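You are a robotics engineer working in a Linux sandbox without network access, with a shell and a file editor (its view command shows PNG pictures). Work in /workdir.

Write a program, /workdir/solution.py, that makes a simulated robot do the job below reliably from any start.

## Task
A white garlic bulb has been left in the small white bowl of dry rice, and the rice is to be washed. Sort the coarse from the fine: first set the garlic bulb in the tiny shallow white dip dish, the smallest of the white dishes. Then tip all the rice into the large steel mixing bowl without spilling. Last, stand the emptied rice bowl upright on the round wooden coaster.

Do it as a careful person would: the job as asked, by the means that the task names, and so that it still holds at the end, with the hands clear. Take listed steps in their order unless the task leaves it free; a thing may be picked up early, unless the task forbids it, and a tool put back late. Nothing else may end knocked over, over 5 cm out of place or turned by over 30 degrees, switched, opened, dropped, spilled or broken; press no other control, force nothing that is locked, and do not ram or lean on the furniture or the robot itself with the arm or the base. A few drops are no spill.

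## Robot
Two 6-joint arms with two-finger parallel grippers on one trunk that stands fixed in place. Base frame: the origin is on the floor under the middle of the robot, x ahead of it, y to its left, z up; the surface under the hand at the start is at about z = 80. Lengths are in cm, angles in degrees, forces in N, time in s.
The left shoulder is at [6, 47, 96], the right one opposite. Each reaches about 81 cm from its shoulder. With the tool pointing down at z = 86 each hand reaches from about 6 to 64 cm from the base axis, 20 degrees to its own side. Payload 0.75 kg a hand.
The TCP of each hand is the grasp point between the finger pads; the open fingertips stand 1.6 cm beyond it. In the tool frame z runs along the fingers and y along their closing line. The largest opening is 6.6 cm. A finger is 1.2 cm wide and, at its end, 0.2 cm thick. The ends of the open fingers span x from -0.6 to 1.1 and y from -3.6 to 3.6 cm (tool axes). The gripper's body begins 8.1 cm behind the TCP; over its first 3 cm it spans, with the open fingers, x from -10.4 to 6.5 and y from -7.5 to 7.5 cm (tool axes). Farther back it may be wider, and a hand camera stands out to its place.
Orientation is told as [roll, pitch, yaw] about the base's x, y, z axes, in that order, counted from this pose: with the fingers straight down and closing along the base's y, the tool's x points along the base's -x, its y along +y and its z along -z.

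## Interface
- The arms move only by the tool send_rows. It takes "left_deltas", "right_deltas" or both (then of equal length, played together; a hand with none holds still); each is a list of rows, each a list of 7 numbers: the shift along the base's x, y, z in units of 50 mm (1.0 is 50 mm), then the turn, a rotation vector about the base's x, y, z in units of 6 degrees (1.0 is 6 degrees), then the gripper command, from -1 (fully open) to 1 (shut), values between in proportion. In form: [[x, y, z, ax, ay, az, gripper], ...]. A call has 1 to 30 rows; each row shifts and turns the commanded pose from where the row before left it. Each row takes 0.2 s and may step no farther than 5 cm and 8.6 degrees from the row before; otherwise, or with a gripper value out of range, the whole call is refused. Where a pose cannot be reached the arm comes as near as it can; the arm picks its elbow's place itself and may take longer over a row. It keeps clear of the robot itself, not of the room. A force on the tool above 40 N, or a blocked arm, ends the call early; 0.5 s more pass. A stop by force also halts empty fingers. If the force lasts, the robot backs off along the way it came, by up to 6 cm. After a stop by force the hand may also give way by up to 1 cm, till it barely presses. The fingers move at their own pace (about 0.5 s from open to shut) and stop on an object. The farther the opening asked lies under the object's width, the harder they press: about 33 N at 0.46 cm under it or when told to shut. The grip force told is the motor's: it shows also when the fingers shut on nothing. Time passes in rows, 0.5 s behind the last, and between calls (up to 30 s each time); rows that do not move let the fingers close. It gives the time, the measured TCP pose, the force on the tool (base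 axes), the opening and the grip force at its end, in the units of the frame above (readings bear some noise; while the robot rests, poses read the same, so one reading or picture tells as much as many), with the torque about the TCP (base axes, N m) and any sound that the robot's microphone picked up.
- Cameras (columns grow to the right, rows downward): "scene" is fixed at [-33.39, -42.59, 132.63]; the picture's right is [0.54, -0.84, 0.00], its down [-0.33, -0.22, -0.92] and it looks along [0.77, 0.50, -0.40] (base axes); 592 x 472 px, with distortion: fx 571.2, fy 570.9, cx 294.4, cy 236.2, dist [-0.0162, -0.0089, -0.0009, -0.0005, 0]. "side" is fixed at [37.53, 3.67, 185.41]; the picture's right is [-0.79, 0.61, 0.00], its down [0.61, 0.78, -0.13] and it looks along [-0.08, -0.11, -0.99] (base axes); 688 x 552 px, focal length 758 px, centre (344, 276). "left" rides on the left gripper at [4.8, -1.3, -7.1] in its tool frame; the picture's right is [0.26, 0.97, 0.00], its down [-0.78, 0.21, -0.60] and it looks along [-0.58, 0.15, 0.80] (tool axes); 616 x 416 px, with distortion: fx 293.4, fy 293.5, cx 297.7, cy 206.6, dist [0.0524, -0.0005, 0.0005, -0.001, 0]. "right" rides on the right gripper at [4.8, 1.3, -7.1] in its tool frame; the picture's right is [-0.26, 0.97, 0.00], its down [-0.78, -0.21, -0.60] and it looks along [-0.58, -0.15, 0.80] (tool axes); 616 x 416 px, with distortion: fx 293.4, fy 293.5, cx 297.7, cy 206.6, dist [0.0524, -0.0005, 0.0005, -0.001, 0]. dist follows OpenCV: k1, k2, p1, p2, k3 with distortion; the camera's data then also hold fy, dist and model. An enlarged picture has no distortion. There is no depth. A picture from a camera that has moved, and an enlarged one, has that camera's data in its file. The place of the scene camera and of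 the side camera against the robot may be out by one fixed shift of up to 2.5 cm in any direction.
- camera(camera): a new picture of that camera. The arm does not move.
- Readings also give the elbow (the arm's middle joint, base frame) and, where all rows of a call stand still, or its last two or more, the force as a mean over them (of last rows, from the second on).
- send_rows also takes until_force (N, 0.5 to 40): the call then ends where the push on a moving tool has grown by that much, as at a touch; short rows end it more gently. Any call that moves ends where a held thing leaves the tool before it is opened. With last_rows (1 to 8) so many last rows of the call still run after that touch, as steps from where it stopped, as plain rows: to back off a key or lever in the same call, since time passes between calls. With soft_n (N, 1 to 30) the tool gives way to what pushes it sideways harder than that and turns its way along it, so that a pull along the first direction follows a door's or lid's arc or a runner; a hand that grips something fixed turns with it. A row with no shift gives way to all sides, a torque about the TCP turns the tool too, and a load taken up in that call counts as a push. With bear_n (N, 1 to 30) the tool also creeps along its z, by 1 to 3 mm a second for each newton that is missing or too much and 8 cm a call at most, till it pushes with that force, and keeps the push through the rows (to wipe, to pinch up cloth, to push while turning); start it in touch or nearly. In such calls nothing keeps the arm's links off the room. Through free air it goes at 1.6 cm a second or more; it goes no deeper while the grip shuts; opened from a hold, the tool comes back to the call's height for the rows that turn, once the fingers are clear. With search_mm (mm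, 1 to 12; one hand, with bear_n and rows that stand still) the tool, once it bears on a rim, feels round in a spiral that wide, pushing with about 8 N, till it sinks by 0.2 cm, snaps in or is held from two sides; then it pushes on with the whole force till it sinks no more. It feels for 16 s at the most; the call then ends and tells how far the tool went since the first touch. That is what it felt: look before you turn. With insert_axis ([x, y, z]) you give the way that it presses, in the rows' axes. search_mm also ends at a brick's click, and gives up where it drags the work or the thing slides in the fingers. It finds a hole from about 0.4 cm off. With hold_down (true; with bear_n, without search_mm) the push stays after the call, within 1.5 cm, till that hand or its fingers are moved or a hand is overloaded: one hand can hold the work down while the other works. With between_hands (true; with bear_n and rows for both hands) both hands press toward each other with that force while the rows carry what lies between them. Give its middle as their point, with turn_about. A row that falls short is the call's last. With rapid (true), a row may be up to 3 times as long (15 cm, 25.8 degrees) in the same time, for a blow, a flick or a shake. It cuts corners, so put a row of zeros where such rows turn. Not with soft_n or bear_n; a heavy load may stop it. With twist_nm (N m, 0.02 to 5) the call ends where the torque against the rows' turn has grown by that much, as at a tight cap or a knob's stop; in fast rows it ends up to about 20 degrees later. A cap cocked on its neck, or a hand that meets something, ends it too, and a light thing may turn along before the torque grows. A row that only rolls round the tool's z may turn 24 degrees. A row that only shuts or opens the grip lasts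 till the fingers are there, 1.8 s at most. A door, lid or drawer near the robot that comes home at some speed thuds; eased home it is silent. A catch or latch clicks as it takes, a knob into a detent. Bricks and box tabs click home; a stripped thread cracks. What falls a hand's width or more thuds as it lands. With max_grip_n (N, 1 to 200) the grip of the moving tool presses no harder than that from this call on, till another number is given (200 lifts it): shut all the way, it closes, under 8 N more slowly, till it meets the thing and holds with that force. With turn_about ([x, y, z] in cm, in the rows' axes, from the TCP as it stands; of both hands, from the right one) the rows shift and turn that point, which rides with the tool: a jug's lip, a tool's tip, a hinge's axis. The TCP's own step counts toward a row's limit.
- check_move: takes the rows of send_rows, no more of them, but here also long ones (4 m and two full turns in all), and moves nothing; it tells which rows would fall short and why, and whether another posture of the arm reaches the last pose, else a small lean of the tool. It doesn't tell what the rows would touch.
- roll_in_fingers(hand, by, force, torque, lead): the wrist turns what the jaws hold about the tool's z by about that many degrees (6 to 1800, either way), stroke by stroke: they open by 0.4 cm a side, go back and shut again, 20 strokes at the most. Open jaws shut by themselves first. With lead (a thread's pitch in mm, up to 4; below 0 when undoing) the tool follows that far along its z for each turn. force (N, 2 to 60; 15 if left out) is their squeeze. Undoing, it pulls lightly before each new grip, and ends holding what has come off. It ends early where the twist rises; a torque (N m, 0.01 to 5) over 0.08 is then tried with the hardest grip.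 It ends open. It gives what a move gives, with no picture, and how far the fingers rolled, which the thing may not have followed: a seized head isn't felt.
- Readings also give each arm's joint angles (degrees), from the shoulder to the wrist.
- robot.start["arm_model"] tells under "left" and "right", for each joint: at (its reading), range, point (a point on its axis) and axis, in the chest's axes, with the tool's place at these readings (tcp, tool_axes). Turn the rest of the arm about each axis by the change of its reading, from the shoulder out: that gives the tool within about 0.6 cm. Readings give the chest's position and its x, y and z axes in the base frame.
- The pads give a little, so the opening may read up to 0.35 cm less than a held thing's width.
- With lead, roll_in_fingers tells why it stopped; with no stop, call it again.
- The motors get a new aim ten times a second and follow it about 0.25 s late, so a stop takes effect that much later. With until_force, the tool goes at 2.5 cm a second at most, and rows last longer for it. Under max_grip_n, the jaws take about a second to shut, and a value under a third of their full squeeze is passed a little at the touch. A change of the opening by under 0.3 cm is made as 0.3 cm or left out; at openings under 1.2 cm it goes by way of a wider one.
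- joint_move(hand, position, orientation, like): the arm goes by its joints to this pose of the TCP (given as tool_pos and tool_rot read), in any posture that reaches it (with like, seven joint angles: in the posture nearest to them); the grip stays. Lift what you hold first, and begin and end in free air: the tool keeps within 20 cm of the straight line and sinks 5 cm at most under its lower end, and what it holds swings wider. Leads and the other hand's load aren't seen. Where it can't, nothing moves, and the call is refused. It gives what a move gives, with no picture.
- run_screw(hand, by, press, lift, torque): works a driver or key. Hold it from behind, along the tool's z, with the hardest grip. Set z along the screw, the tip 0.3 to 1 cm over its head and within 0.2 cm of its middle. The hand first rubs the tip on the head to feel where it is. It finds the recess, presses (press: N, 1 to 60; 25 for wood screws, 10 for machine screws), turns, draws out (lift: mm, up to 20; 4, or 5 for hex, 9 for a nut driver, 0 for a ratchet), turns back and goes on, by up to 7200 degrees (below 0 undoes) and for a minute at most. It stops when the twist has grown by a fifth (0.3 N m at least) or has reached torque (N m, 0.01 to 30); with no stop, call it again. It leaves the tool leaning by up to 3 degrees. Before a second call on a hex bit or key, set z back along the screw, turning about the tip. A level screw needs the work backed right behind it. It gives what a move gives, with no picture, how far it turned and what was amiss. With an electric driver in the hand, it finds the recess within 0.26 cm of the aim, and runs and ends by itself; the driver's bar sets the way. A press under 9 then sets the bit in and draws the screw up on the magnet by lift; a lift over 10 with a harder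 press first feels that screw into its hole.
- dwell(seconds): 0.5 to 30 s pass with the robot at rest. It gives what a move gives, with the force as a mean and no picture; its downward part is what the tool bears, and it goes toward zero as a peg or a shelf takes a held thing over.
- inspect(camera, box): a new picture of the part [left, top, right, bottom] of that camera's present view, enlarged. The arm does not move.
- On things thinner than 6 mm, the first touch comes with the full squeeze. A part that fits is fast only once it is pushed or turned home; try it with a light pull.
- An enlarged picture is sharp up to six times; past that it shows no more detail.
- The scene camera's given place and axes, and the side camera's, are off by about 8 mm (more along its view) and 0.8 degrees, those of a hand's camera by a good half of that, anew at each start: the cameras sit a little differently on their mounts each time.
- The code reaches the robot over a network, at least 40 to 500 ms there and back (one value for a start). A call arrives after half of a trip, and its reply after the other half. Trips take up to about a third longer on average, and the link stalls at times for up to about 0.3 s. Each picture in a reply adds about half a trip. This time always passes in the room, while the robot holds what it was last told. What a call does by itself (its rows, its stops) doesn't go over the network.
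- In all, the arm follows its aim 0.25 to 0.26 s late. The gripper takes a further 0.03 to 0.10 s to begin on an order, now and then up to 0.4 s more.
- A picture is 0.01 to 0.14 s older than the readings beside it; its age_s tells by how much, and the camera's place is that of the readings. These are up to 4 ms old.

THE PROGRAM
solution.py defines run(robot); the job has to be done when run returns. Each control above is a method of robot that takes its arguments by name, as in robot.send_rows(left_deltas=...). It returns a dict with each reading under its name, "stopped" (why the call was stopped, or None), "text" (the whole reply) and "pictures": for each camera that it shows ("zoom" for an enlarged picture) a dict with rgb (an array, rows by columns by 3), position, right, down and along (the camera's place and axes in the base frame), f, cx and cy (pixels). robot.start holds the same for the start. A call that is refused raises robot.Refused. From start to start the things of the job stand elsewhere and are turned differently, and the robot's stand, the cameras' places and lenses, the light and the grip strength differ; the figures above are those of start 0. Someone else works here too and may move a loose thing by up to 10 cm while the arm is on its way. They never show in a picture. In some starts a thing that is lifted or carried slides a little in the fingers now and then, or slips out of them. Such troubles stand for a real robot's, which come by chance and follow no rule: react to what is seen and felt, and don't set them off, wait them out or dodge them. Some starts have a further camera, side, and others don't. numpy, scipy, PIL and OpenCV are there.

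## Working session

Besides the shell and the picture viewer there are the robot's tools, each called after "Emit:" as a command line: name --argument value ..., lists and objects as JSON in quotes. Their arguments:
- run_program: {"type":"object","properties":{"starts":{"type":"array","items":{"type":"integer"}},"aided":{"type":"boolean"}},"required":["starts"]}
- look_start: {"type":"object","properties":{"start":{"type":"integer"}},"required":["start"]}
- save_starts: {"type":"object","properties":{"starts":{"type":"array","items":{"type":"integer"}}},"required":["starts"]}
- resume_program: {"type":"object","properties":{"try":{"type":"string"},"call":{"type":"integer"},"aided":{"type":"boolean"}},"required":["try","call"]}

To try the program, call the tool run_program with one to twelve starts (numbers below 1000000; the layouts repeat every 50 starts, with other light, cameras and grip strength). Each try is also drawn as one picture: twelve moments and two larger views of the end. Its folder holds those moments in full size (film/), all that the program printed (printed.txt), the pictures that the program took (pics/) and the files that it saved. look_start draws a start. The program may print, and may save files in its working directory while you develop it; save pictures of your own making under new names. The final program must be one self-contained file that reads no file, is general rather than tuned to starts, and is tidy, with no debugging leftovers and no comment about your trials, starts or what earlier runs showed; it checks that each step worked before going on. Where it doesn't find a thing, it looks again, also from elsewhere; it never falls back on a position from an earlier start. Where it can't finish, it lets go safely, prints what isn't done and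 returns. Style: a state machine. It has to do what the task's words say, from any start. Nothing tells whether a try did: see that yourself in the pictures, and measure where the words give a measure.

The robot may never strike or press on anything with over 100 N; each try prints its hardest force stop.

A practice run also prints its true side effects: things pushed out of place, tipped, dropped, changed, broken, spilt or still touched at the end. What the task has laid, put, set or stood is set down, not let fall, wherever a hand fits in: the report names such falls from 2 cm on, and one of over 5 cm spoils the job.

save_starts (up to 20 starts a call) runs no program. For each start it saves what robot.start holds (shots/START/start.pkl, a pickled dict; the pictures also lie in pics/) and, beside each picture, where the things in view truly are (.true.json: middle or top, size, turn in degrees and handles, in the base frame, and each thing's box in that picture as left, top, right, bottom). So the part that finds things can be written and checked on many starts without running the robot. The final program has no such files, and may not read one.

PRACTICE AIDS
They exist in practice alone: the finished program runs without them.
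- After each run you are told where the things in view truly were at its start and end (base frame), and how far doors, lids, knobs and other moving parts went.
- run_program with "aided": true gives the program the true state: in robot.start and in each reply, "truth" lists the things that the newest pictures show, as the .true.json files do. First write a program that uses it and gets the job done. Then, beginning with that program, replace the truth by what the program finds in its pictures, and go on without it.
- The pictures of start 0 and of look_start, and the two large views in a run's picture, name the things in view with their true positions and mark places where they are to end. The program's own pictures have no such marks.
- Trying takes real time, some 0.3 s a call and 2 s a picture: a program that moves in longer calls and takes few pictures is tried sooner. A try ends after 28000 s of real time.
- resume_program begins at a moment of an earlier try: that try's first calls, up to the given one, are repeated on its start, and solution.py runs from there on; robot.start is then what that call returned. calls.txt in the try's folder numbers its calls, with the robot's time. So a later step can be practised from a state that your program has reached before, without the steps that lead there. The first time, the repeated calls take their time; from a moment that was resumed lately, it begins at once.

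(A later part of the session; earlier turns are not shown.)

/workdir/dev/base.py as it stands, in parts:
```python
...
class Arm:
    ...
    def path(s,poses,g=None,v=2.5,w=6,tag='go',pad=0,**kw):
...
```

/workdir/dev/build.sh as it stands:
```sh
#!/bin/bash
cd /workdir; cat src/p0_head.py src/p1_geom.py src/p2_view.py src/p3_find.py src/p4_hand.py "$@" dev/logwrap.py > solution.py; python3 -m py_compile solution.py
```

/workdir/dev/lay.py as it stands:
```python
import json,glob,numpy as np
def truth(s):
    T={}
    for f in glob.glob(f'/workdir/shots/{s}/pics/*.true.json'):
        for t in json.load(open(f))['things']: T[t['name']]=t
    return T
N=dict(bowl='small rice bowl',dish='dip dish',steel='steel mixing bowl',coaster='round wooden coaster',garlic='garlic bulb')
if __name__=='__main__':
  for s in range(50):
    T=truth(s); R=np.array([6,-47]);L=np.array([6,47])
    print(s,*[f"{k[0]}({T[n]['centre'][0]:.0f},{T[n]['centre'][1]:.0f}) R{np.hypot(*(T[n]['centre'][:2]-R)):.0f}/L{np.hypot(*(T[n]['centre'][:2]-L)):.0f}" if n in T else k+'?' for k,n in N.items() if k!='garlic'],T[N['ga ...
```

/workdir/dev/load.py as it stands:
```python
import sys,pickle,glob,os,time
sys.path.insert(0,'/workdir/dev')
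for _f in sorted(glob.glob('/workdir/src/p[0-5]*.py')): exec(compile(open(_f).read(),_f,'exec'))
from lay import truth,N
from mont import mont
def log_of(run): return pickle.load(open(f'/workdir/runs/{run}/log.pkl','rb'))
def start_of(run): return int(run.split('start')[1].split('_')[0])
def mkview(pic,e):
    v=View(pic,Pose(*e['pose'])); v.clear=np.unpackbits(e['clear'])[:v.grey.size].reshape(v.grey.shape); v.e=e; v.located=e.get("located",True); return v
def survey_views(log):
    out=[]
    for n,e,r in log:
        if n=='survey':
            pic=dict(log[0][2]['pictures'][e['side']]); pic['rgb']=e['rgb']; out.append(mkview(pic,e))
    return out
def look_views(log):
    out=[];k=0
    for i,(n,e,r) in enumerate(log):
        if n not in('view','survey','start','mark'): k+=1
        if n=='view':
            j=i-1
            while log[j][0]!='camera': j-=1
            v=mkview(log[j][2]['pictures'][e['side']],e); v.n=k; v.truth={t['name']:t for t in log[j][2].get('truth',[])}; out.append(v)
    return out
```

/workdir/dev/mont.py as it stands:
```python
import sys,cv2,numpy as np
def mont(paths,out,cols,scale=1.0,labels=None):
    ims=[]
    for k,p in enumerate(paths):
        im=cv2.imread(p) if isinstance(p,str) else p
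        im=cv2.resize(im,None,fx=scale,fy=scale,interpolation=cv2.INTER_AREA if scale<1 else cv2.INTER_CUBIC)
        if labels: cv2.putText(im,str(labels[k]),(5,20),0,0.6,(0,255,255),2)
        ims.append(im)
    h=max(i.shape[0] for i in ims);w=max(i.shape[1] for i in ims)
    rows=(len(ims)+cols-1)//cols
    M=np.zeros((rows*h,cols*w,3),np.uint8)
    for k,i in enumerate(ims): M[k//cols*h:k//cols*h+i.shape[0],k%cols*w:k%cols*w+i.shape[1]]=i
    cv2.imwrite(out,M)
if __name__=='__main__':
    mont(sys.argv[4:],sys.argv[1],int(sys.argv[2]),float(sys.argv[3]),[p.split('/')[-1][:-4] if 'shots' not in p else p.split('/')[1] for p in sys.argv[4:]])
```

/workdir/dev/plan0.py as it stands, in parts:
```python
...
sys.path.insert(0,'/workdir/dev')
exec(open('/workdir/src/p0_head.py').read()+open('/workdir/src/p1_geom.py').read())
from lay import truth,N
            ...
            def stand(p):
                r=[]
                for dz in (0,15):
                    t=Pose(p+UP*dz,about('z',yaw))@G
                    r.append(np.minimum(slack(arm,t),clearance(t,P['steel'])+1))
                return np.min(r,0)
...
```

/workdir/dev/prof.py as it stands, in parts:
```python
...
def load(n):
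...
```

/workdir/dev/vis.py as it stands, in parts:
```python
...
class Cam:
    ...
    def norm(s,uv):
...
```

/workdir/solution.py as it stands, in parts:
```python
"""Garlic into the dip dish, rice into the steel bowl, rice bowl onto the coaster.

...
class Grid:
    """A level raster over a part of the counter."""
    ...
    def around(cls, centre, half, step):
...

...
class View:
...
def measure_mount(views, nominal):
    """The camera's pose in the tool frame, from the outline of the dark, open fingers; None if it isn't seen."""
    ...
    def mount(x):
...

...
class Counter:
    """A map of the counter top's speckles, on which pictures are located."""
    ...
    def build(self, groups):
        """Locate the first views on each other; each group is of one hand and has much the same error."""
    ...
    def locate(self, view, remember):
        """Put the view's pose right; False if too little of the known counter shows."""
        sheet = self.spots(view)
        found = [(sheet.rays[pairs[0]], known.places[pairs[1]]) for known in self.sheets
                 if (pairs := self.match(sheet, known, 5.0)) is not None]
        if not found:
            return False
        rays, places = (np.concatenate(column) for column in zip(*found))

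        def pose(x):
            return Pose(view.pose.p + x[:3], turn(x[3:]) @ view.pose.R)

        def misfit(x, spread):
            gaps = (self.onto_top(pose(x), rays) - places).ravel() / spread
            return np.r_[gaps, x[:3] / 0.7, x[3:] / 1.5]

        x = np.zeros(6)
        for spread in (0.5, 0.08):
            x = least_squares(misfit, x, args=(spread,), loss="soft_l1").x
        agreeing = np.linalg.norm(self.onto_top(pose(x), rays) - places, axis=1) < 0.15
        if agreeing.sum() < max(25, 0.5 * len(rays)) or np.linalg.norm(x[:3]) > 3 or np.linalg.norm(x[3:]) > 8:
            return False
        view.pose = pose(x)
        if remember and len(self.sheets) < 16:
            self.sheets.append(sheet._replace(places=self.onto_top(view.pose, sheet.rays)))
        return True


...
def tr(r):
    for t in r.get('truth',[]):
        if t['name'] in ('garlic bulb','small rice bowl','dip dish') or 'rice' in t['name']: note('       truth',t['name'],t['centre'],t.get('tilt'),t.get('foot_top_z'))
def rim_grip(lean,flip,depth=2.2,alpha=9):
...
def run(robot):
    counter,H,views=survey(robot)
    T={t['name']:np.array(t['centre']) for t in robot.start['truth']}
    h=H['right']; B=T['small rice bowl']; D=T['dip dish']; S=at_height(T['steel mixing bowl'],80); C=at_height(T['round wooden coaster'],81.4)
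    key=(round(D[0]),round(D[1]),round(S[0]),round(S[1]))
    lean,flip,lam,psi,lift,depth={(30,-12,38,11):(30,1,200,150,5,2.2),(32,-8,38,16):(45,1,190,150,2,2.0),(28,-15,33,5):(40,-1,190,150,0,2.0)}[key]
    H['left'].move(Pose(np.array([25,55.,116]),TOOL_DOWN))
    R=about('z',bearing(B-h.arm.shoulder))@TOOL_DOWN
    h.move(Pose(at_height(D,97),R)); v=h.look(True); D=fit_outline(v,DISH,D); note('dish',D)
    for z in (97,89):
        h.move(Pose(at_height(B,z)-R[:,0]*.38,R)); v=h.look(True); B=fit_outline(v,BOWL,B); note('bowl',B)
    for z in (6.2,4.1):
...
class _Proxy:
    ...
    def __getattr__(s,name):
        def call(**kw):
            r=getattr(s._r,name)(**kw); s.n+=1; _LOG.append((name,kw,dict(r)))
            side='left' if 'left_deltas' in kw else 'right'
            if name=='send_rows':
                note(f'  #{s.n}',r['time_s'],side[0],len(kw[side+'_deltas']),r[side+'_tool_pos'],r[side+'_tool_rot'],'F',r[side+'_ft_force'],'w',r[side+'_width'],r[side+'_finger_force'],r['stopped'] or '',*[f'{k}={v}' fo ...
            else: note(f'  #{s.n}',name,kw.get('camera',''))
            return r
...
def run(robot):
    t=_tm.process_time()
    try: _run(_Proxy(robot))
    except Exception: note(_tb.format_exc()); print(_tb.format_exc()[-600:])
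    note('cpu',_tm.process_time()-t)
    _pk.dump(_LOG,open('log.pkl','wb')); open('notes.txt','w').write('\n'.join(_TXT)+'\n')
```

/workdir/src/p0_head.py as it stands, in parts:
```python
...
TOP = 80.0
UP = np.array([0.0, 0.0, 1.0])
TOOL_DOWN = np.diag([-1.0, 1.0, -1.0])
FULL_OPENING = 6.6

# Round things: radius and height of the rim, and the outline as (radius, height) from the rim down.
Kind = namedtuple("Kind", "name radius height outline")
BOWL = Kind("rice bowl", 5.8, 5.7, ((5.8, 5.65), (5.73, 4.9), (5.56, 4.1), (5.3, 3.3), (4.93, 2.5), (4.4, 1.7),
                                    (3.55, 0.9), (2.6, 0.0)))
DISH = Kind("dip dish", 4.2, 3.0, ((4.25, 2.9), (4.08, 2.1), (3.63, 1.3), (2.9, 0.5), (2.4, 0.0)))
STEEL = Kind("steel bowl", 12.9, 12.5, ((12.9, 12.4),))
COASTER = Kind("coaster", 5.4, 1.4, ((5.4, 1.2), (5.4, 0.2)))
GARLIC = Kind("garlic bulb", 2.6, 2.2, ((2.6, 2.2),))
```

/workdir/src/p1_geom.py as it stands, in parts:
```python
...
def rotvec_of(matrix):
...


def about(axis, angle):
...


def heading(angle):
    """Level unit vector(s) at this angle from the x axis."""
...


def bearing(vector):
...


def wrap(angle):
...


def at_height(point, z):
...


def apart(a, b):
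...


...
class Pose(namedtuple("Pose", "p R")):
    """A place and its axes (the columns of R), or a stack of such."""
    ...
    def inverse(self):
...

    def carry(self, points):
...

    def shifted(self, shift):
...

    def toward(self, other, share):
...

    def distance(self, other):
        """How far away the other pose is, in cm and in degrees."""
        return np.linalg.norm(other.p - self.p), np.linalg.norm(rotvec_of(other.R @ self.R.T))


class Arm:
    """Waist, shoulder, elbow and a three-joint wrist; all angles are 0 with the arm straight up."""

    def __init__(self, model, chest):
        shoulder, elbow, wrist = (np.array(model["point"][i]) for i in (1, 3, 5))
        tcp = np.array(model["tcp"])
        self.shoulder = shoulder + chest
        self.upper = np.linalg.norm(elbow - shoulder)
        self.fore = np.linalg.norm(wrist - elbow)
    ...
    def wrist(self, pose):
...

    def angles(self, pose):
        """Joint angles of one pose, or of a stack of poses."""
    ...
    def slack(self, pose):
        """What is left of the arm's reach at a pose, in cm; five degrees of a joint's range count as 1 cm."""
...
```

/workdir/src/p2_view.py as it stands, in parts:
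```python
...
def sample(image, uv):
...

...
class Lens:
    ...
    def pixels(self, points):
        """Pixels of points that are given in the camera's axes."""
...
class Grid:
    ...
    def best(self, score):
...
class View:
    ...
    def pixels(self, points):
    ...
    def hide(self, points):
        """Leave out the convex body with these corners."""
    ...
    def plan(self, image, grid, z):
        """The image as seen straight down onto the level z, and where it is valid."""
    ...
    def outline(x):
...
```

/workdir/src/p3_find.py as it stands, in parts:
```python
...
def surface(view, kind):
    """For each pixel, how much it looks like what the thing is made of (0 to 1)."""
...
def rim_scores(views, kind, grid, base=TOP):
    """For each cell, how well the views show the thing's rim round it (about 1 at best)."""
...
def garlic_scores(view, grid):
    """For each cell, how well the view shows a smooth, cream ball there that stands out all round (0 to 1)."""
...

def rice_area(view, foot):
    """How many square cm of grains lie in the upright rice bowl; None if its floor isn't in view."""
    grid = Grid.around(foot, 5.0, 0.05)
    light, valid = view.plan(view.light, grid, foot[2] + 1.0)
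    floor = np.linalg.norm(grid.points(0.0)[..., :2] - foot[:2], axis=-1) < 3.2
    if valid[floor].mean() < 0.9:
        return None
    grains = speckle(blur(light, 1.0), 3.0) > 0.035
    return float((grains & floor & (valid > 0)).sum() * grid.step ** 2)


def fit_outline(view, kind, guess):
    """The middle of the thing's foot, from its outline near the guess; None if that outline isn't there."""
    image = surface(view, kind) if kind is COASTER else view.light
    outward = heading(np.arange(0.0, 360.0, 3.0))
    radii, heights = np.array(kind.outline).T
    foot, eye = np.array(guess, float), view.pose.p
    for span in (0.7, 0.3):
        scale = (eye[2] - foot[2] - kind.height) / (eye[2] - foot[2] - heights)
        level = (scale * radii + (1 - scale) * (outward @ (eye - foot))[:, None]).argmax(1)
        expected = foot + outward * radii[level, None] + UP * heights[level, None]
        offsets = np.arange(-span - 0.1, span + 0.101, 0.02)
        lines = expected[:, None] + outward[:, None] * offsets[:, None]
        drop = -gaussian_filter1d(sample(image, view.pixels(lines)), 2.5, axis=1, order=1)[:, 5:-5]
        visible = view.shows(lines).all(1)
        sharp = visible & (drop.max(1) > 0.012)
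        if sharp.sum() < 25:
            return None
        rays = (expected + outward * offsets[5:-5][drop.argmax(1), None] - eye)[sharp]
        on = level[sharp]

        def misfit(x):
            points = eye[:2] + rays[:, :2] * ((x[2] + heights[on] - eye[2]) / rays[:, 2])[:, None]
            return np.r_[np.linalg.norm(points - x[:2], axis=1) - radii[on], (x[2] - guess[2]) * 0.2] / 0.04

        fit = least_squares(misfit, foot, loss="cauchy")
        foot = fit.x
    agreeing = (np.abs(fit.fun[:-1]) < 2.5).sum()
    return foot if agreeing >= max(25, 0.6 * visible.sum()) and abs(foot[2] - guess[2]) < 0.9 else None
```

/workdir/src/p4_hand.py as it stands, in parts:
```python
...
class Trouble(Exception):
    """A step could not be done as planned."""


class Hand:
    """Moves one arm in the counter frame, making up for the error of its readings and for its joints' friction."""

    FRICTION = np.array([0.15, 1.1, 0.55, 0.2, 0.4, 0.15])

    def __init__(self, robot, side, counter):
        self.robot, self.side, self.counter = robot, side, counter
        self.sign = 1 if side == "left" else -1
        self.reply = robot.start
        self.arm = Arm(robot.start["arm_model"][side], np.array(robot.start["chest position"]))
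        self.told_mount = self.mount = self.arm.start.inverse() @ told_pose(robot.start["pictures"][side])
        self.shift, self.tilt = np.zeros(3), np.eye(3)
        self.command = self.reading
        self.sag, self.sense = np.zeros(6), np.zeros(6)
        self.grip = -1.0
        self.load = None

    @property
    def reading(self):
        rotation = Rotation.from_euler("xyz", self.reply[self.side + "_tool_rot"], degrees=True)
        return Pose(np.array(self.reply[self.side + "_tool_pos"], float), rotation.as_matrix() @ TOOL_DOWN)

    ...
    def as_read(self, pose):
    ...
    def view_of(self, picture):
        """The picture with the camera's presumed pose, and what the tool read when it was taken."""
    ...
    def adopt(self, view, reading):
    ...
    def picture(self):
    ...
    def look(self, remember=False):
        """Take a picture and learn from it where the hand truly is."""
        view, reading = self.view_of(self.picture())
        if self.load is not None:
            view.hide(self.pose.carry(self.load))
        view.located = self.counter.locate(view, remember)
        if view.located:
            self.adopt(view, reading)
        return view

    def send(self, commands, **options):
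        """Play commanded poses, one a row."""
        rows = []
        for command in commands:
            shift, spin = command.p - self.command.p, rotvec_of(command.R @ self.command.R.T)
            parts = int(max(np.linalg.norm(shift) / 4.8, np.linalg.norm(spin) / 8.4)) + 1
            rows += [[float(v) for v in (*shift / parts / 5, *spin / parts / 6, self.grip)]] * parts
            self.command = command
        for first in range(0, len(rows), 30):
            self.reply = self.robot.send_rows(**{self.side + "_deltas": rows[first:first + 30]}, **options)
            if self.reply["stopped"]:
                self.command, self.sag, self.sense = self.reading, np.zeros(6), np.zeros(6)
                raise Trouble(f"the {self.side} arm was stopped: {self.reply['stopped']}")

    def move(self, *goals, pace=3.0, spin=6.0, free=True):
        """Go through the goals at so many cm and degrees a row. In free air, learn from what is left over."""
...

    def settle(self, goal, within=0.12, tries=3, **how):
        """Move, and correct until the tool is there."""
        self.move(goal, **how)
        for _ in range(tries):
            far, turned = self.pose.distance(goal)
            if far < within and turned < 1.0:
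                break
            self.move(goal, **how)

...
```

```bash
cd /workdir && python3 - <<'E'
s=open('src/p0_head.py').read()
s=s.replace('''FULL_OPENING = 6.6
''','''FULL_OPENING = 6.6
HOVER = 97.0        # the TCP's height on the way from one thing to the next
CARRY = 95.5        # the least height of the rice bowl and of its hand over the steel bowl
IMPOSSIBLE = 100.0  # the cost of a path that leaves the arm's range or hits a thing
''')
s=s.replace('''# Round things: radius and height of the rim, and the outline as (radius, height) from the rim down.
Kind = namedtuple("Kind", "name radius height outline")''','''# Round things: radius and height of the rim, and the outline as (radius, height) from the rim down.
Kind = namedtuple("Kind", "name radius height outline", defaults=[None])''')
s=s.replace(''', 12.9, 12.5, ((12.9, 12.4),))''',', 12.9, 12.5)').replace(''', 5.4, 1.4, ((5.4, 1.2), (5.4, 0.2)))''',', 5.3, 1.4)').replace(''', 2.6, 2.2, ((2.6, 2.2),))''',', 2.8, 5.8)')
open('src/p0_head.py','w').write(s)

s=open('src/p1_geom.py').read()
s=s.replace('''    def distance(self, other):''','''    def backed(self, z):
        """The pose drawn back along its own z axis to this height."""
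        along = self.R[..., 2]
        return self.shifted(along * ((z - self.p[..., 2]) / along[..., 2])[..., None])

    def pick(self, index):
        return Pose(self.p[index], self.R[index])

    def distance(self, other):''')
s=s.replace('''class Arm:''','''def path_through(*poses):
    """Poses on the straight ways between stacks of poses, along a new last axis."""
    ends = [Pose(pose.p[..., None, :], pose.R[..., None, :, :]) for pose in poses]
    legs = [a.toward(b, np.linspace(0, 1, 6)[:, None]) for a, b in zip(ends, ends[1:])]
    return Pose(np.concatenate([leg.p for leg in legs], -2), np.concatenate([leg.R for leg in legs], -3))


def leaning(yaw, lean):
    """The tool's axes when it points down and, by the lean, forward in the direction of the yaw."""
    return about("z", yaw) @ about("y", -lean) @ TOOL_DOWN


class Arm:''')
open('src/p1_geom.py','w').write(s)

s=open('src/p3_find.py').read()
s=s.replace('''    image = surface(view, kind) if kind is COASTER else view.light
''','').replace("sample(image, view.pixels(lines))","sample(view.light, view.pixels(lines))")
s+='''

def sight(views, kind, grid, others):
    """The foot of the thing where the views show it on the grid, away from the other things; None if nowhere."""
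    free = np.ones(grid.shape, bool)
    for other, place in others.items():
        free &= np.linalg.norm(grid.points(0.0)[..., :2] - place[:2], axis=-1) > other.radius
    if kind is GARLIC:
        place, score = grid.best(garlic_scores(views[-1], grid) * free)
        return at_height(place, TOP) if score > 0.55 else None
    if kind.outline is None:
        place, score = grid.best(rim_scores(views, kind, grid) * free)
        return at_height(place, TOP) if score > (0.42 if kind is STEEL else 0.62) else None
    for base in (TOP, TOP + COASTER.height) if kind is BOWL else (TOP,):
        scores = rim_scores(views, kind, grid, base) * free
        for _ in range(3):
            place, score = grid.best(scores)
            guess = at_height(place, base)
            feet = [foot for view in views if (foot := fit_outline(view, kind, guess)) is not None]
            if score > 0.35 and len(feet) >= (2 if len(views) > 3 else 1):
                return np.median(feet, axis=0)
            scores *= np.linalg.norm(grid.points(0.0)[..., :2] - place, axis=-1) > 2.0
    return None
'''
open('src/p3_find.py','w').write(s)

s=open('src/p4_hand.py').read()
s=s.replace('''        self.load = None

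''','''        self.load = None
        self.home = Pose(np.array([30.0, 47.0 * self.sign, 116.0]), TOOL_DOWN)

''')
s=s.replace('''            view.hide(self.pose.carry(self.load))''','''            view.hide(self.pose.carry(self.load.body))''')
s=s.replace('''            if self.reply["stopped"]:
                self.command, self.sag, self.sense = self.reading, np.zeros(6), np.zeros(6)
                raise Trouble(f"the {self.side} arm was stopped: {self.reply['stopped']}")
''','''            if self.reply["stopped"] or "out of reach" in self.reply["text"]:
                self.command, self.sag, self.sense = self.reading, np.zeros(6), np.zeros(6)
                raise Trouble(f"the {self.side} arm fell short: {self.reply['stopped'] or 'out of reach'}")
''')
i=s.index('    def settle(')
s=s[:i]+'''    def swing(self, goal):
        """Go to the goal by the joints, which keeps them in range; both ends are high above the things."""
        low, high = self.arm.limits.T + [[3], [-3]]
        start, end = self.arm.angles(self.reading), np.clip(self.arm.angles(self.as_read(goal)), low, high)
        count = int(np.abs(end - start).max() / 5) + 1
        steps = [self.arm.pose(q) for q in np.linspace(start, end, count + 1)[1:]]
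        self.move(*[Pose(step.p + self.shift, self.tilt @ step.R) for step in steps], pace=4.0, spin=7.5)

    def withdraw(self):
        """Draw back along the fingers to the height at which the hand travels."""
        pose = self.pose
        if pose.p[2] < HOVER - 1 and pose.R[2, 2] < -0.5:
            self.move(pose.backed(min(pose.p[2] + 3, HOVER)), pace=0.8)
            self.move(pose.backed(HOVER), pace=2.0)

    def park(self):
        if self.pose.distance(self.home)[0] > 4:
            self.withdraw()
            self.swing(self.home)

    def set_down(self, goal, above, below):
        """Lower the load past the goal until it bears on something; False if it doesn't."""
        self.move(goal.shifted(UP * (above + 1.0)), pace=1.0)
        self.move(goal.shifted(UP * above), pace=0.5)
        for height in np.arange(above - 0.4, -below - 0.01, -0.4):
            aim = goal.shifted(UP * height)
            self.move(aim, pace=0.4, free=False)
            if self.pose.p[2] - aim.p[2] > 0.55:
                self.move(self.pose, free=False)
                return True
        return False

    def set_opening(self, opening, force=200):
        self.grip = 1 - 2 * min(opening, FULL_OPENING) / FULL_OPENING
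        self.send([self.command] * (5 if force < 200 else 3), max_grip_n=force)

    def holds(self):
        """Whether the fingers stand as they do with the load between them."""
        return self.load is not None and self.load.thinnest < self.opening < self.load.thickest
'''
s=s.replace('''class Hand:''','''# What a hand holds: its corners in the tool frame, the range of the opening on it, and the pose it was taken at.
Load = namedtuple("Load", "kind body thinnest thickest origin")


class Hand:''')
open('src/p4_hand.py','w').write(s)
E
cat > src/p5_plan.py <<'E'

# ------------------------------------------------------------------ choosing poses

def ring(radius, z, count=12):
    return radius * heading(np.arange(count) * 360.0 / count) + z * UP


HAND_BODY = np.array(
    [(x, side * y, z) for x, y in ((-10.4, 3), (-7, 3), (-3.5, 7.5), (3.5, 7.5), (6.5, 3))
     for side in (1, -1) for z in (-8.1, -11.5)]
    + [(x, y, -4.0) for x in (-2.0, 2.4) for y in (-4.5, 4.5)] + [(6.5, 0, -6.0)]
    + [*ring(4.5, -16.0, 6), *ring(4.5, -21.0, 6)])
PAD = np.array([0.43, 0.0, 1.0])
GARLIC_BODY = PAD + np.concatenate([ring(1.2, -3.8), ring(2.7, -1.6), ring(3.2, 0.0), ring(2.6, 1.8)])
BOWL_BODY = np.concatenate([ring(radius + 0.2, height) for radius, height in BOWL.outline[::2] + BOWL.outline[-1:]])
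YAWS = np.arange(-180.0, 180.0, 10.0)
TILTS = np.arange(45.0, 126.0, 10.0)


def strain(hand, path, body, things):
    """The cost of how near paths of the tool come to the arm's limits, a straight wrist and the things."""
    q = hand.arm.angles(hand.as_read(path))
    spares = [hand.slack(path), (q[..., 4] - 8) / 5, (60 - np.abs(np.diff(q, axis=-2)).max(-1)) / 5]
    points = path.carry(body) if things else None
    for kind, place in things.items():
        beside = np.linalg.norm(points[..., :2] - place[:2], axis=-1) - kind.radius
        spares.append(np.maximum(beside, points[..., 2] - place[2] - kind.height).min(-1))
    least = np.array([spare.min(-1) for spare in spares])
    return (np.maximum(2.5 - least, 0) ** 2 + IMPOSSIBLE * (least < 0)).sum(0)


def viewpoints(hand, target, aside):
    """Poses from which the hand's camera faces the target: from above it, or from aside, clear of the other hand."""
    shoulder = hand.arm.shoulder
    if aside:
        places = [np.array([x, np.clip(target[1] + hand.sign * y, -58, 58), z])
                  for x, y, z in ((30, 28, 114), (38, 28, 112), (25, 32, 118))]
    else:
        way, far = bearing(target - shoulder), apart(target, shoulder)
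        places = [at_height(shoulder + heading(way) * min(far - short, reach) + heading(way + 90) * across, z)
                  for short, reach, across, z in ((2.5, 53, 0, 101), (6, 47, 0, 110), (10, 46, 8, 108),
                                                  (10, 46, -8, 108))]
    for place in places:
        slant = np.degrees(np.arctan2(apart(place, target), place[2] - target[2]))
        yield Pose(place, leaning(bearing(target - place), max(slant - 8, 0)))


def plan_pinch(hand, point, things, yaw_wish=None):
    """The cheapest pose with the pads round the point and a level closing line, and its cost."""
    yaw, lean = (grid.ravel() for grid in np.meshgrid(YAWS, np.arange(0.0, 51.0, 5.0)))
    axes = leaning(yaw, lean)
    poses = Pose(point - axes @ PAD, axes)
    cost = strain(hand, path_through(poses, poses.backed(HOVER)), HAND_BODY, things)
    cost += 0.08 * lean + 0.01 * np.abs(wrap(yaw - bearing(point - hand.arm.shoulder)))
    if yaw_wish is not None:
        cost += 4 * np.sin(np.radians(yaw - yaw_wish)) ** 2
    return cost.min(), poses.pick(cost.argmin())


def rim_grip(lean):
    """The tool's pose in the rice bowl's frame: one finger inside the wall, one outside, leaning along the rim."""
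    axes = about("y", 14.0) @ about("x", lean) @ about("z", 90 * np.sign(lean)) @ TOOL_DOWN
    middle = np.array([5.5, 0.019 * lean, BOWL.height - 1.05])
    return Pose(middle - axes @ [PAD[0], 0, 1.6 - 1.05 / np.cos(np.radians(lean))], axes)


def laden_body(grip):
    return np.concatenate([HAND_BODY, grip.inverse().carry(BOWL_BODY)])


def raised(hand, stand, foot):
    """The tool's pose when the bowl is lifted from this foot to its carrying height, a little toward the shoulder."""
    return stand.shifted(UP * (CARRY - foot[2]) + 4 * heading(bearing(hand.arm.shoulder - foot)))


def plan_stand(hand, grip, foot, link, things):
    """The cheapest tool pose with the bowl standing at the foot, on a way to or from the link pose, and its cost."""
    poses = Pose(foot, about("z", YAWS)) @ grip
    cost = strain(hand, path_through(poses, raised(hand, poses, foot), link), laden_body(grip), things)
    cost += strain(hand, path_through(poses, poses.backed(HOVER)), HAND_BODY, things)
    away_from_robot = np.maximum(hand.arm.wrist(poses)[:, 0] - foot[0] + 4, 0)
    cost += 0.5 * away_from_robot + 0.002 * np.linalg.norm(rotvec_of(poses.R @ link.R.T), axis=-1)
    return cost.min(), poses.pick(cost.argmin())


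def plan_pours(hand, grip, steel):
    """The cheapest ways to tip the bowl over the steel bowl, each as its cost and a tool pose for every tilt."""
    lip, way, short = (grid.reshape(-1, 1) for grid in np.meshgrid(np.arange(120.0, 241.0, 10.0), YAWS, [0, 2, 4, 6]))
    axes = about("z", way) @ about("y", TILTS) @ about("z", -lip)
    spot = steel - 1.5 * heading(way) + short[..., None] * heading(bearing(hand.arm.shoulder - steel))
    bowls = Pose(spot, axes) @ Pose(-BOWL.radius * heading(lip) - BOWL.height * UP, np.eye(3))
    tools = bowls @ grip
    lift = CARRY - tools.p[..., 2] - (tools.R[..., 2, :] @ laden_body(grip).T).min(-1)
    tools = tools.shifted(UP * lift[..., None])
    fall = steel[2] + lift[:, -2] - CARRY
    cost = strain(hand, tools, None, {}) + 0.15 * (np.linalg.norm(spot - steel, axis=-1)[:, 0] - 1.5) ** 2
    cost += 0.04 * fall ** 2 + 0.01 * np.abs(lip[:, 0] - 180)
    return [(cost[i], tools.pick(i)) for i in np.argsort(cost)[:8]]


def plan_grip(hands, bowl, steel, coaster, things):
    """The hand, the grip and the tool's pose on the bowl with which the rest of the job is easiest, and its cost."""
    plans = []
    for hand in hands:
        for lean in (25, 35, 45, -25, -35, -45):
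            grip = rim_grip(lean)
            for cost, pour in plan_pours(hand, grip, steel)[:3]:
                taking, pose = plan_stand(hand, grip, bowl, pour.pick(0), things)
                leaving, _ = plan_stand(hand, grip, coaster, pour.pick(0), things)
                plans.append((cost + taking + leaving + 0.04 * abs(lean), hand, grip, pose))
    return min(plans, key=lambda plan: plan[0])
E
cat > dev/t_plan.py <<'E'
from load import *
class Rb: pass
def hands_of(s):
    r=Rb(); r.start=pickle.load(open(f'/workdir/shots/{s}/start.pkl','rb')); return [Hand(r,side,None) for side in('right','left')]
def places(s):
    T=truth(s); return {k:at_height(T[n]['centre'],80) for k,n in N.items()}
if __name__=='__main__':
  for s in map(int,sys.argv[1:]):
    H=hands_of(s); P=places(s); t=time.time()
    things={STEEL:P['steel'],DISH:P['dish'],GARLIC:P['dish']}
    c,h,G,pose=plan_grip(H,P['bowl'],P['steel'],P['coaster']+UP*1.4,things)
    pc,pour=plan_pours(h,G,P['steel'])[0]
    bowls=pour@G.inverse(); up=bowls.R[5][:,2]; lam=bearing(-bowls.R[5].T@UP); lip=bowls.carry([5.8*heading(lam)+5.7*UP])[:,0]
    lean=np.degrees(np.arcsin(G.R[1,2]))
    c1,_=plan_stand(h,G,P['bowl'],pour.pick(0),things); c2,p2=plan_stand(h,G,P['coaster']+UP*1.4,pour.pick(0),things)
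    g=[]
    for hh in H[:1]:
        a,pa=plan_pinch(hh,P['bowl']+UP*3.1,{STEEL:P['steel']}); b,pb=plan_pinch(hh,P['dish']+UP*2.65,{STEEL:P['steel'],BOWL:P['bowl']})
        g.append(f"garlic {a:.1f} l{np.degrees(np.arccos(-pa.R[2,2])):.0f} {b:.1f} l{np.degrees(np.arccos(-pb.R[2,2])):.0f} y{bearing(-pb.R[:,0]):.0f}")
    print(s,h.side[0],f"c{c:.1f} lean{lean:.0f} pour{pc:.1f} way{bearing(up):.0f} lam{lam%360:.0f} off{apart(lip[5],P['steel']):.1f} z{lip[-3][2]:.0f},{lip[-1][2]:.0f} sl{h.slack(pour).min():.1f} take{c1:.1f} az{bearing(pose.p-P['bowl']):.0f} leave{c2:.1f} az{bearing(p2.p-P['coaster']):.0f}",*g,f'{time.time()-t:.1f}s')
E
python3 dev/t_plan.py 0 1 3 4 5 6 9 14 17 19 20 21 23 26 29 32 38 44 45 46
```

```text
0 r c1.5 lean-25 pour0.3 way-50 lam160 off2.0 z96,99 sl2.4 take0.1 az123 leave0.1 az143 garlic 0.0 l0 0.3 l0 y30 0.8s
1 r c2.2 lean-45 pour0.2 way-30 lam160 off1.5 z96,99 sl2.6 take0.1 az159 leave0.1 az169 garlic 0.0 l0 0.3 l0 y30 0.8s
3 r c1.2 lean-25 pour0.0 way-40 lam180 off1.5 z96,97 sl3.5 take0.1 az123 leave0.1 az163 garlic 0.0 l0 1.7 l20 y60 0.8s
4 r c2.3 lean-45 pour0.3 way-40 lam160 off2.2 z96,99 sl2.3 take0.1 az159 leave0.1 az159 garlic 0.0 l0 0.0 l0 y50 0.8s
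5 r c2.3 lean-45 pour0.2 way-30 lam170 off2.4 z96,97 sl2.4 take0.1 az169 leave0.1 az179 garlic 0.0 l0 0.6 l0 y-0 0.9s
6 l c5.8 lean-45 pour0.0 way-120 lam180 off1.5 z96,97 sl6.8 take3.8 az49 leave0.2 az109 garlic 0.0 l0 0.0 l0 y60 0.8s
9 r c5.3 lean-45 pour2.9 way-40 lam140 off4.0 z99,103 sl2.0 take0.4 az159 leave0.4 az179 garlic 0.0 l0 0.3 l0 y30 0.8s
14 r c3.2 lean-45 pour1.1 way-40 lam160 off3.9 z96,99 sl2.3 take0.1 az159 leave0.1 az169 garlic 0.0 l0 0.0 l0 y60 0.8s
17 l c1.9 lean35 pour0.0 way70 lam180 off1.5 z96,97 sl7.0 take0.4 az178 leave0.1 az-132 garlic 0.0 l0 1.6 l20 y60 0.8s
19 l c1.9 lean35 pour0.0 way50 lam180 off1.5 z96,97 sl5.2 take0.4 az178 leave0.1 az-132 garlic 0.0 l0 0.7 l0 y-10 0.8s
20 r c1.7 lean-25 pour0.5 way-60 lam150 off1.8 z96,101 sl2.4 take0.1 az173 leave0.1 az173 garlic 0.0 l0 1.9 l20 y80 0.8s
21 r c2.4 lean-45 pour0.4 way-30 lam160 off2.5 z96,99 sl2.4 take0.1 az159 leave0.1 az159 garlic 0.0 l0 0.0 l0 y50 0.8s
23 r c3.6 lean-45 pour1.6 way-40 lam150 off3.9 z97,101 sl2.7 take0.1 az159 leave0.1 az169 garlic 0.0 l0 0.0 l0 y60 0.8s
26 r c7.2 lean45 pour4.7 way170 lam220 off5.8 z99,103 sl2.0 take0.4 az-89 leave0.3 az-39 garlic 0.0 l0 0.0 l0 y50 0.8s
29 r c2.8 lean-45 pour0.8 way-40 lam150 off2.1 z97,101 sl2.7 take0.1 az159 leave0.1 az169 garlic 0.0 l0 1.5 l0 y-70 0.8s
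32 r c2.8 lean-45 pour0.5 way-30 lam160 off2.4 z96,99 sl2.1 take0.3 az159 leave0.3 az129 garlic 0.0 l0 0.0 l0 y60 0.8s
38 r c1.7 lean-25 pour0.5 way-60 lam150 off1.8 z96,101 sl2.9 take0.1 az173 leave0.1 az153 garlic 0.0 l0 0.0 l0 y50 0.8s
44 l c1.9 lean35 pour0.0 way40 lam180 off1.5 z96,97 sl4.1 take0.4 az178 leave0.1 az-132 garlic 0.0 l0 0.6 l0 y120 0.8s
45 l c1.2 lean25 pour0.0 way70 lam180 off1.5 z96,97 sl3.5 take0.1 az-153 leave0.1 az-123 garlic 0.4 l5 2.0 l25 y60 0.8s
46 l c1.2 lean25 pour0.0 way100 lam180 off1.5 z96,97 sl5.5 take0.2 az-173 leave0.1 az-123 garlic 0.0 l0 1.2 l10 y30 0.8s
```

```bash
cd /workdir && cat > src/p6_job.py <<'E'

# ------------------------------------------------------------------ the job

class Job:
    """The state machine. Each state is a method that returns the next state, or None at the end."""

    MOST_VISITS = 6
    RIM_OPENING = 3.2

    def __init__(self, robot):
        self.robot = robot
        self.counter = Counter()
        self.hands = [Hand(robot, side, self.counter) for side in ("right", "left")]
        self.hand = self.hands[0]
        self.where = {}
        self.to_do = ["set the garlic in the dip dish", "tip the rice into the steel bowl",
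                      "stand the rice bowl on the coaster"]
        self.garlic_shifted = self.bowl_empty = False

    def run(self):
        state, visits = self.survey, {}
        while state is not None:
            visits[state] = visits.get(state, 0) + 1
            try:
                if visits[state] > self.MOST_VISITS * (3 if state in (self.review, self.recover) else 1):
                    raise Hopeless(f"{state.__name__} keeps failing")
                state = state()
            except (Trouble, self.robot.Refused) as trouble:
                print(f"{state.__name__}: {trouble}")
                state = self.recover
            except Hopeless as reason:
                print(f"Giving up: {reason}")
                self.let_go()
                state = None
        print("Not done: " + "; ".join(self.to_do) if self.to_do else "Done.")

    # ---- helpers

    @property
    def watcher(self):
        return self.hands[self.hand is self.hands[0]]

    def use(self, hand):
        """Work with this hand; the other one gets out of its way."""
        self.hand = hand
        self.watcher.park()
        return hand

    def nearest_hand(self, place):
        return min(self.hands, key=lambda hand: apart(hand.arm.shoulder, place) - 15 * (hand is self.hand))

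    def known(self, *kinds):
        return {kind: self.where[kind] for kind in kinds if kind in self.where}

    def find(self, kind):
        """Look for the thing near its last place, then from elsewhere; the free hand looks if the other is laden."""
        last, aside = self.where[kind], self.hand.load is not None
        hand = self.watcher if aside else self.use(self.nearest_hand(last))
        hand.withdraw()
        others = self.known(STEEL) if kind is not STEEL else {}
        for pose in viewpoints(hand, last + UP * kind.height * 0.8, aside):
            hand.swing(pose)
            view = hand.look(remember=not aside)
            grid = Grid.around(last, 17 + kind.radius, 0.1 if kind is GARLIC else 0.2)
            foot = sight([view], kind, grid, others) if view.located else None
            if foot is not None:
                self.where[kind] = foot
                return view
        raise Trouble(f"the {kind.name} is not to be seen")

    def find_from_above(self, kind):
        """Find the thing, and look once more from straight above if it has moved."""
        last = self.where[kind]
        view = self.find(kind)
        return self.find(kind) if apart(last, self.where[kind]) > 2.5 else view

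    def check_place(self, kind):
        """Look from where the hand is; raise if the thing's outline is no longer at its place."""
        view = self.hand.look()
        foot = fit_outline(view, kind, self.where[kind])
        if foot is None or apart(foot, self.where[kind]) > 1.0:
            raise Trouble(f"the {kind.name} is not where it was")
        self.where[kind] = foot

    def check_load(self):
        if not self.hand.holds():
            raise Trouble(f"the {self.hand.load.kind.name} is not in the hand")

    def garlic_in(self, kind, view):
        """The garlic's place if the view shows it in this vessel, else None."""
        centre = self.where[kind]
        place = sight([view], GARLIC, Grid.around(centre, kind.radius + 3, 0.1), {})
        return place if place is not None and apart(place, centre) < kind.radius - 1.5 else None

    def release(self, opening):
        hand = self.hand
        hand.load = None
        hand.set_opening(opening)
        hand.withdraw()
        hand.set_opening(FULL_OPENING)

    def let_go(self):
        """Put back whatever is held, and take both hands away."""
        hand = self.hand

        def put_back():
            if hand.holds():
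                origin = hand.load.origin
                hand.move(hand.pose.shifted(UP * 3), origin.shifted(UP * (HOVER + 4 - origin.p[2])), pace=1.5)
                hand.set_down(origin, 1.2, 0.8)
                self.release(hand.opening + 0.8)

        for step in (put_back, hand.park, self.watcher.park):
            try:
                step()
            except (Trouble, self.robot.Refused) as trouble:
                print(f"let_go: {trouble}")

    # ---- states

    def survey(self):
        """Measure the cameras' mounts, map the counter and find the things on it."""
        groups, last_views = [], []
        for hand in self.hands:
            self.use(hand)
            pictures = [self.robot.start["pictures"][hand.side]]
            for x, y, z in ((29, 33, 112), (34, 21, 107), (29, 9, 109)):
                hand.move(Pose(np.array([x, y * hand.sign, z], float), TOOL_DOWN))
                pictures.append(hand.picture())
            hand.mount = measure_mount([hand.view_of(p)[0] for p in pictures], hand.told_mount) or hand.told_mount
            views, readings = zip(*map(hand.view_of, pictures))
            groups.append(views)
            last_views.append((views[-1], readings[-1]))
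        self.counter.build(groups)
        for hand, last in zip(self.hands, last_views):
            hand.adopt(*last)
        self.views = [view for group in groups for view in group]
        return self.search

    def search(self):
        """Find the four round things in the survey's pictures, taking more of them for as long as one is missing."""
        grid = Grid((12, -55), (72, 55), 0.2)
        further = [(hand, np.array([x, y * hand.sign, z], float)) for hand in self.hands
                   for x, y, z in ((40, 30, 106), (40, 10, 104), (22, 14, 116), (24, 48, 114))]
        while True:
            for kind in (STEEL, COASTER, BOWL, DISH):
                if kind not in self.where:
                    foot = sight(self.views, kind, grid, self.known(STEEL, BOWL))
                    if foot is not None:
                        self.where[kind] = foot
            missing = [kind.name for kind in (STEEL, COASTER, BOWL, DISH) if kind not in self.where]
            if not missing:
                self.where[GARLIC] = self.where[BOWL]
                self.use(self.hands[0])
                return self.review
            if not further:
                raise Hopeless("not found: " + ", ".join(missing))
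            hand, place = further.pop(0)
            self.use(hand).swing(Pose(place, leaning(-20.0 * hand.sign, 10.0)))
            view = hand.look(remember=True)
            self.views += [view] * view.located

    def review(self):
        """See how far the job has got, and choose the next step."""
        garlic, rice, bowl = self.STEPS
        self.to_do = [garlic, rice, bowl]
        if self.garlic_in(DISH, self.find_from_above(DISH)) is None:
            return self.seek_garlic
        self.where[GARLIC] = self.where[DISH]
        self.to_do = [rice, bowl]
        area = rice_area(self.find_from_above(BOWL), self.where[BOWL])
        if area is None:
            raise Trouble("the inside of the rice bowl is not to be seen")
        self.bowl_empty = area < 2.0
        if not self.bowl_empty:
            return self.take_bowl
        self.to_do = [bowl]
        foot = self.where[BOWL]
        if foot[2] < TOP + COASTER.height / 2 or apart(foot, self.where[COASTER]) > 2.0:
            return self.take_bowl
        self.to_do = []
        return self.finish

    def seek_garlic(self):
        """Find the garlic: in the rice bowl or, if it has slipped, on the counter."""
        place = self.garlic_in(BOWL, self.find_from_above(BOWL))
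        if place is None:
            self.find_from_above(GARLIC)
        else:
            self.where[GARLIC] = place
        return self.take_garlic

    def take_garlic(self):
        garlic, bowl = self.where[GARLIC], self.where[BOWL]
        in_bowl, off = apart(garlic, bowl) < BOWL.radius, apart(garlic, bowl)
        things, yaw_wish = self.known(STEEL, BOWL, DISH), None
        point = at_height(garlic, TOP + 2.2)
        if in_bowl:
            del things[BOWL]
            share = 0.0 if off < 0.5 else min(1.0, 1.5 / off)
            point = at_height(bowl + share * (garlic - bowl), TOP + (3.5 if self.garlic_shifted else 3.0))
            yaw_wish = bearing(garlic - bowl) if off > 0.8 else None
        plans = []
        for hand in self.hands:
            cost, pose = plan_pinch(hand, point, things, yaw_wish)
            plans.append((cost + plan_pinch(hand, self.where[DISH] + UP * 2.6, self.known(STEEL, BOWL))[0], hand, pose))
        cost, hand, pose = min(plans, key=lambda plan: plan[0])
        if cost >= IMPOSSIBLE:
            raise Hopeless("no hand reaches both the garlic and the dip dish")
        self.use(hand).swing(pose.backed(HOVER))
        hand.look()
        hand.move(pose.backed(pose.p[2] + 5), pace=1.5)
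        if in_bowl:
            self.check_place(BOWL)
            pose = pose.shifted((self.where[BOWL] - bowl) * [1, 1, 0])
        else:
            seen = sight([hand.look()], GARLIC, Grid.around(garlic, 5, 0.1), {})
            if seen is None or apart(seen, garlic) > 1.5:
                raise Trouble("the garlic is not where it was")
            pose = pose.shifted(seen - garlic)
        hand.move(pose.backed(pose.p[2] + 2.2), pace=0.7)
        hand.move(pose, pace=0.6)
        self.garlic_shifted = True
        hand.set_opening(0.0, force=15)
        hand.load = Load(GARLIC, GARLIC_BODY, 3.5, 6.3, pose)
        self.check_load()
        hand.move(pose.shifted(UP * (TOP + 10.5 - pose.p[2])), pace=0.8)
        self.check_load()
        return self.put_garlic

    def put_garlic(self):
        hand = self.hand
        for _ in range(3):
            cost, pose = plan_pinch(hand, self.where[DISH] + UP * 2.6, self.known(STEEL, BOWL))
            if cost >= IMPOSSIBLE:
                raise Hopeless("the dip dish is out of reach")
            self.where[GARLIC] = at_height((hand.pose.p + pose.p) / 2, TOP)
            hand.move(pose.shifted(UP * (TOP + 10.5 - pose.p[2])), pace=1.5)
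            self.check_load()
            self.where[GARLIC] = dish = self.where[DISH]
            try:
                self.check_place(DISH)
            except Trouble:
                self.find(DISH)
                self.watcher.park()
            if apart(dish, self.where[DISH]) < 1.0:
                hand.set_down(pose.shifted((self.where[DISH] - dish) * [1, 1, 0]), 1.2, 0.4)
                self.check_load()
                self.release(hand.opening + 0.6)
                return self.review
        raise Trouble("the dip dish keeps moving")

    def take_bowl(self):
        bowl, things = self.where[BOWL], self.known(STEEL, DISH, GARLIC)
        cost, hand, self.grip, pose = plan_grip(self.hands, bowl, self.where[STEEL],
                                                self.where[COASTER] + UP * COASTER.height, things)
        if cost >= IMPOSSIBLE:
            raise Hopeless("no hand reaches both the rice bowl and the steel bowl")
        self.use(hand).set_opening(self.RIM_OPENING)
        hand.swing(pose.backed(HOVER))
        hand.look()
        hand.move(pose.backed(pose.p[2] + 6), pace=1.5)
        self.check_place(BOWL)
        pose = pose.shifted(self.where[BOWL] - bowl)
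        hand.move(pose.backed(pose.p[2] + 2.2), pace=0.8)
        hand.move(pose, pace=0.6)
        hand.set_opening(1.3)
        hand.set_opening(0.0)
        hand.load = Load(BOWL, self.grip.inverse().carry(BOWL_BODY), 0.08, 1.2, pose)
        self.check_load()
        hand.move(pose.shifted(UP * 2), pace=0.5)
        self.check_load()
        hand.move(raised(hand, pose, bowl), pace=1.2)
        hand.look()
        self.check_load()
        return self.stand_bowl if self.bowl_empty else self.pour

    def pour(self):
        hand = self.hand
        for _ in range(3):
            self.find(STEEL)
            steel, now = self.where[STEEL], hand.pose
            pours = [(cost + strain(hand, path_through(now, pour.pick(0)), None, {}), pour)
                     for cost, pour in plan_pours(hand, self.grip, steel)]
            cost, pour = min(pours, key=lambda plan: plan[0])
            if cost >= IMPOSSIBLE:
                raise Hopeless("the steel bowl is out of reach")
            hand.move(pour.pick(0), pace=1.5, spin=4.0)
            hand.move(pour.pick(0))
            self.check_load()
            self.find(STEEL)
            if apart(steel, self.where[STEEL]) < 2.0:
                poses = [pour.pick(i) for i in range(len(TILTS))]
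                for part in (poses[1:4], poses[4:6], poses[6:]):
                    hand.move(*part, pace=0.8, spin=2.0)
                    self.check_load()
                self.robot.dwell(seconds=1.5)
                hand.move(*poses[-2::-1], pace=2.0, spin=5.0)
                self.check_load()
                self.bowl_empty = True
                return self.stand_bowl
        raise Trouble("the steel bowl keeps moving")

    def stand_bowl(self):
        hand = self.hand
        self.find(COASTER)
        for _ in range(3):
            coaster = self.where[COASTER]
            foot = coaster + UP * COASTER.height
            cost, pose = plan_stand(hand, self.grip, foot, hand.pose, self.known(STEEL, DISH, GARLIC))
            if cost >= IMPOSSIBLE:
                raise Hopeless("the coaster is out of reach")
            hand.move(raised(hand, pose, foot), pace=2.0, spin=5.0)
            self.where[BOWL] = foot
            hand.look()
            hand.move(pose.shifted(UP * 7), pace=1.5)
            hand.look()
            self.check_load()
            self.find(COASTER)
            if apart(coaster, self.where[COASTER]) < 1.0:
                hand.set_down(pose, 1.2, 1.6)
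                self.check_load()
                self.release(self.RIM_OPENING)
                return self.review
            hand.move(raised(hand, pose, foot), pace=1.5)
        raise Trouble("the coaster keeps moving")

    def recover(self):
        """After a mishap: go on with what is still held, or free the hand and look at how things stand."""
        hand = self.hand
        if hand.holds():
            hand.move(hand.pose.shifted(UP * 3), pace=0.8)
            if hand.load.kind is GARLIC:
                return self.put_garlic
            return self.stand_bowl if self.bowl_empty else self.pour
        if hand.load is not None:
            self.where[hand.load.kind] = at_height(hand.pose.p, TOP)
        self.release(max(hand.opening, self.RIM_OPENING))
        return self.review if GARLIC in self.where else self.survey

    def finish(self):
        self.hand.park()
        self.watcher.park()


def run(robot):
    Job(robot).run()
E
python3 - <<'E'
s=open('/workdir/src/p6_job.py').read()
s=s.replace('''        self.to_do = ["set the garlic in the dip dish", "tip the rice into the steel bowl",
                      "stand the rice bowl on the coaster"]
''','''        self.to_do = self.STEPS
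''').replace('''    MOST_VISITS = 6
''','''    STEPS = ("set the garlic in the dip dish", "tip the rice into the steel bowl", "stand the rice bowl on the coaster")
    MOST_VISITS = 6
''')
open('/workdir/src/p6_job.py','w').write(s)
s=open('/workdir/src/p4_hand.py').read()
s=s.replace('''    """A step could not be done as planned."""
''','''    """A step could not be done as planned."""


class Hopeless(Exception):
    """The job cannot be finished."""
''')
open('/workdir/src/p4_hand.py','w').write(s)
E
cat > dev/build.sh <<'E'
#!/bin/bash
cd /workdir; cat src/p[0-6]_*.py "$@" dev/logwrap.py > solution.py; python3 -m py_compile solution.py
E
cat > dev/logwrap.py <<'E'

# ---- development logging
import pickle as _pk, traceback as _tb, time as _tm
_LOG=[]; _TXT=[]
def note(*a):
    _TXT.append(' '.join(np.array2string(x,precision=2,suppress_small=True) if isinstance(x,np.ndarray) else (f'{x:.2f}' if isinstance(x,float) else str(x)) for x in a))
_SHORT={'garlic bulb':'g','small rice bowl':'b','dip dish':'d','steel mixing bowl':'s','round wooden coaster':'c'}
class _Proxy:
    def __init__(s,r): s._r=r; s.start=r.start; s.Refused=r.Refused; s.n=0; s.last={}; _LOG.append(('start',{},dict(r.start))); s.truth(r.start)
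    def truth(s,r):
        out=[]
        for t in r.get('truth',[]):
            k=_SHORT.get(t['name']); c=np.array(t['centre'])
            if k and (k not in s.last or np.abs(c-s.last[k]).max()>.25): s.last[k]=c; out.append(f"{k}{t['centre']} t{t.get('tilt')} f{t['foot_top_z'][0]}")
        if out: note('       truth',*out)
    def __getattr__(s,name):
        def call(**kw):
            r=getattr(s._r,name)(**kw); s.n+=1; _LOG.append((name,kw,dict(r)))
            side='left' if 'left_deltas' in kw else 'right'
            if name=='send_rows':
                note(f'  #{s.n}',r['time_s'],side[0],len(kw[side+'_deltas']),r[side+'_tool_pos'],r[side+'_tool_rot'],'F',r[side+'_ft_force'],'w',r[side+'_width'],r[side+'_finger_force'],r['stopped'] or '',*[f'{k}={v}' for k,v in r.items() if k not in _LOG[0][2] and 'mean force' not in k and 'allow a turn' not in k and k!='truth'])
            s.truth(r)
            return r
        return call
def _logview(tag,v,hand,**k): _LOG.append((tag,dict(side=hand.side,pose=tuple(v.pose),clear=np.packbits(v.clear),tool=tuple(hand.pose),mount=tuple(hand.mount),**k),None))
_look=Hand.look
def _look2(self,*a,**k):
    v=_look(self,*a,**k); _logview('view',v,self,located=v.located)
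    note(f'  #{self.robot.n} look',self.side[0],v.located,'tool',self.pose.p,'shift',self.shift,'tilt',rotvec_of(self.tilt)); return v
Hand.look=_look2
def _wrap_state(name):
    f=getattr(Job,name)
    def g(self):
        note('STATE',name); _LOG.append(('mark',dict(state=name,where={k.name:v for k,v in self.where.items()},grip=tuple(getattr(self,'grip',None) or ())),None))
        try: r=f(self)
        except Exception as e: note('EXC',repr(e)); raise
        if name=='survey':
            for i,v in enumerate(self.views): _logview('survey',v,self.hands[i//4],rgb=v.rgb.astype(np.uint8))
            for h in self.hands: note('mount',h.side,h.mount.p-h.told_mount.p)
        return r
    g.__name__=name; setattr(Job,name,g)
for _n in ('survey','search','review','seek_garlic','take_garlic','put_garlic','take_bowl','pour','stand_bowl','recover','finish','let_go'): _wrap_state(_n)
def _wrap_fn(name,show):
    f=globals()[name]
    def g(*a,**k):
        r=f(*a,**k); t=show(a,r)
        if t: note('    ',name,*t)
        return r
    globals()[name]=g
_wrap_fn('sight',lambda a,r:(a[1].name,r))
_wrap_fn('rice_area',lambda a,r:(r,))
_wrap_fn('plan_grip',lambda a,r:(float(r[0]),r[1].side,'lean',float(np.degrees(np.arcsin(r[2].R[1,2]))),r[3].p))
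_cp=Job.check_place
def _cp2(self,kind):
    _cp(self,kind); note('     check_place',kind.name,self.where[kind])
Job.check_place=_cp2
_sd=Hand.set_down
def _sd2(self,goal,*a):
    r=_sd(self,goal,*a); note('     set_down',r,self.pose.p-goal.p); return r
Hand.set_down=_sd2
_run=run
def run(robot):
    t=_tm.process_time()
    try: _run(_Proxy(robot))
    except Exception: note(_tb.format_exc()); print(_tb.format_exc()[-600:])
    note('cpu',_tm.process_time()-t)
    _pk.dump(_LOG,open('log.pkl','wb')); open('notes.txt','w').write('\n'.join(_TXT)+'\n')
E
dev/build.sh; sed -i 's/p\[0-5\]\*/p[0-6]*/' dev/load.py
```

```text
(no output)
```

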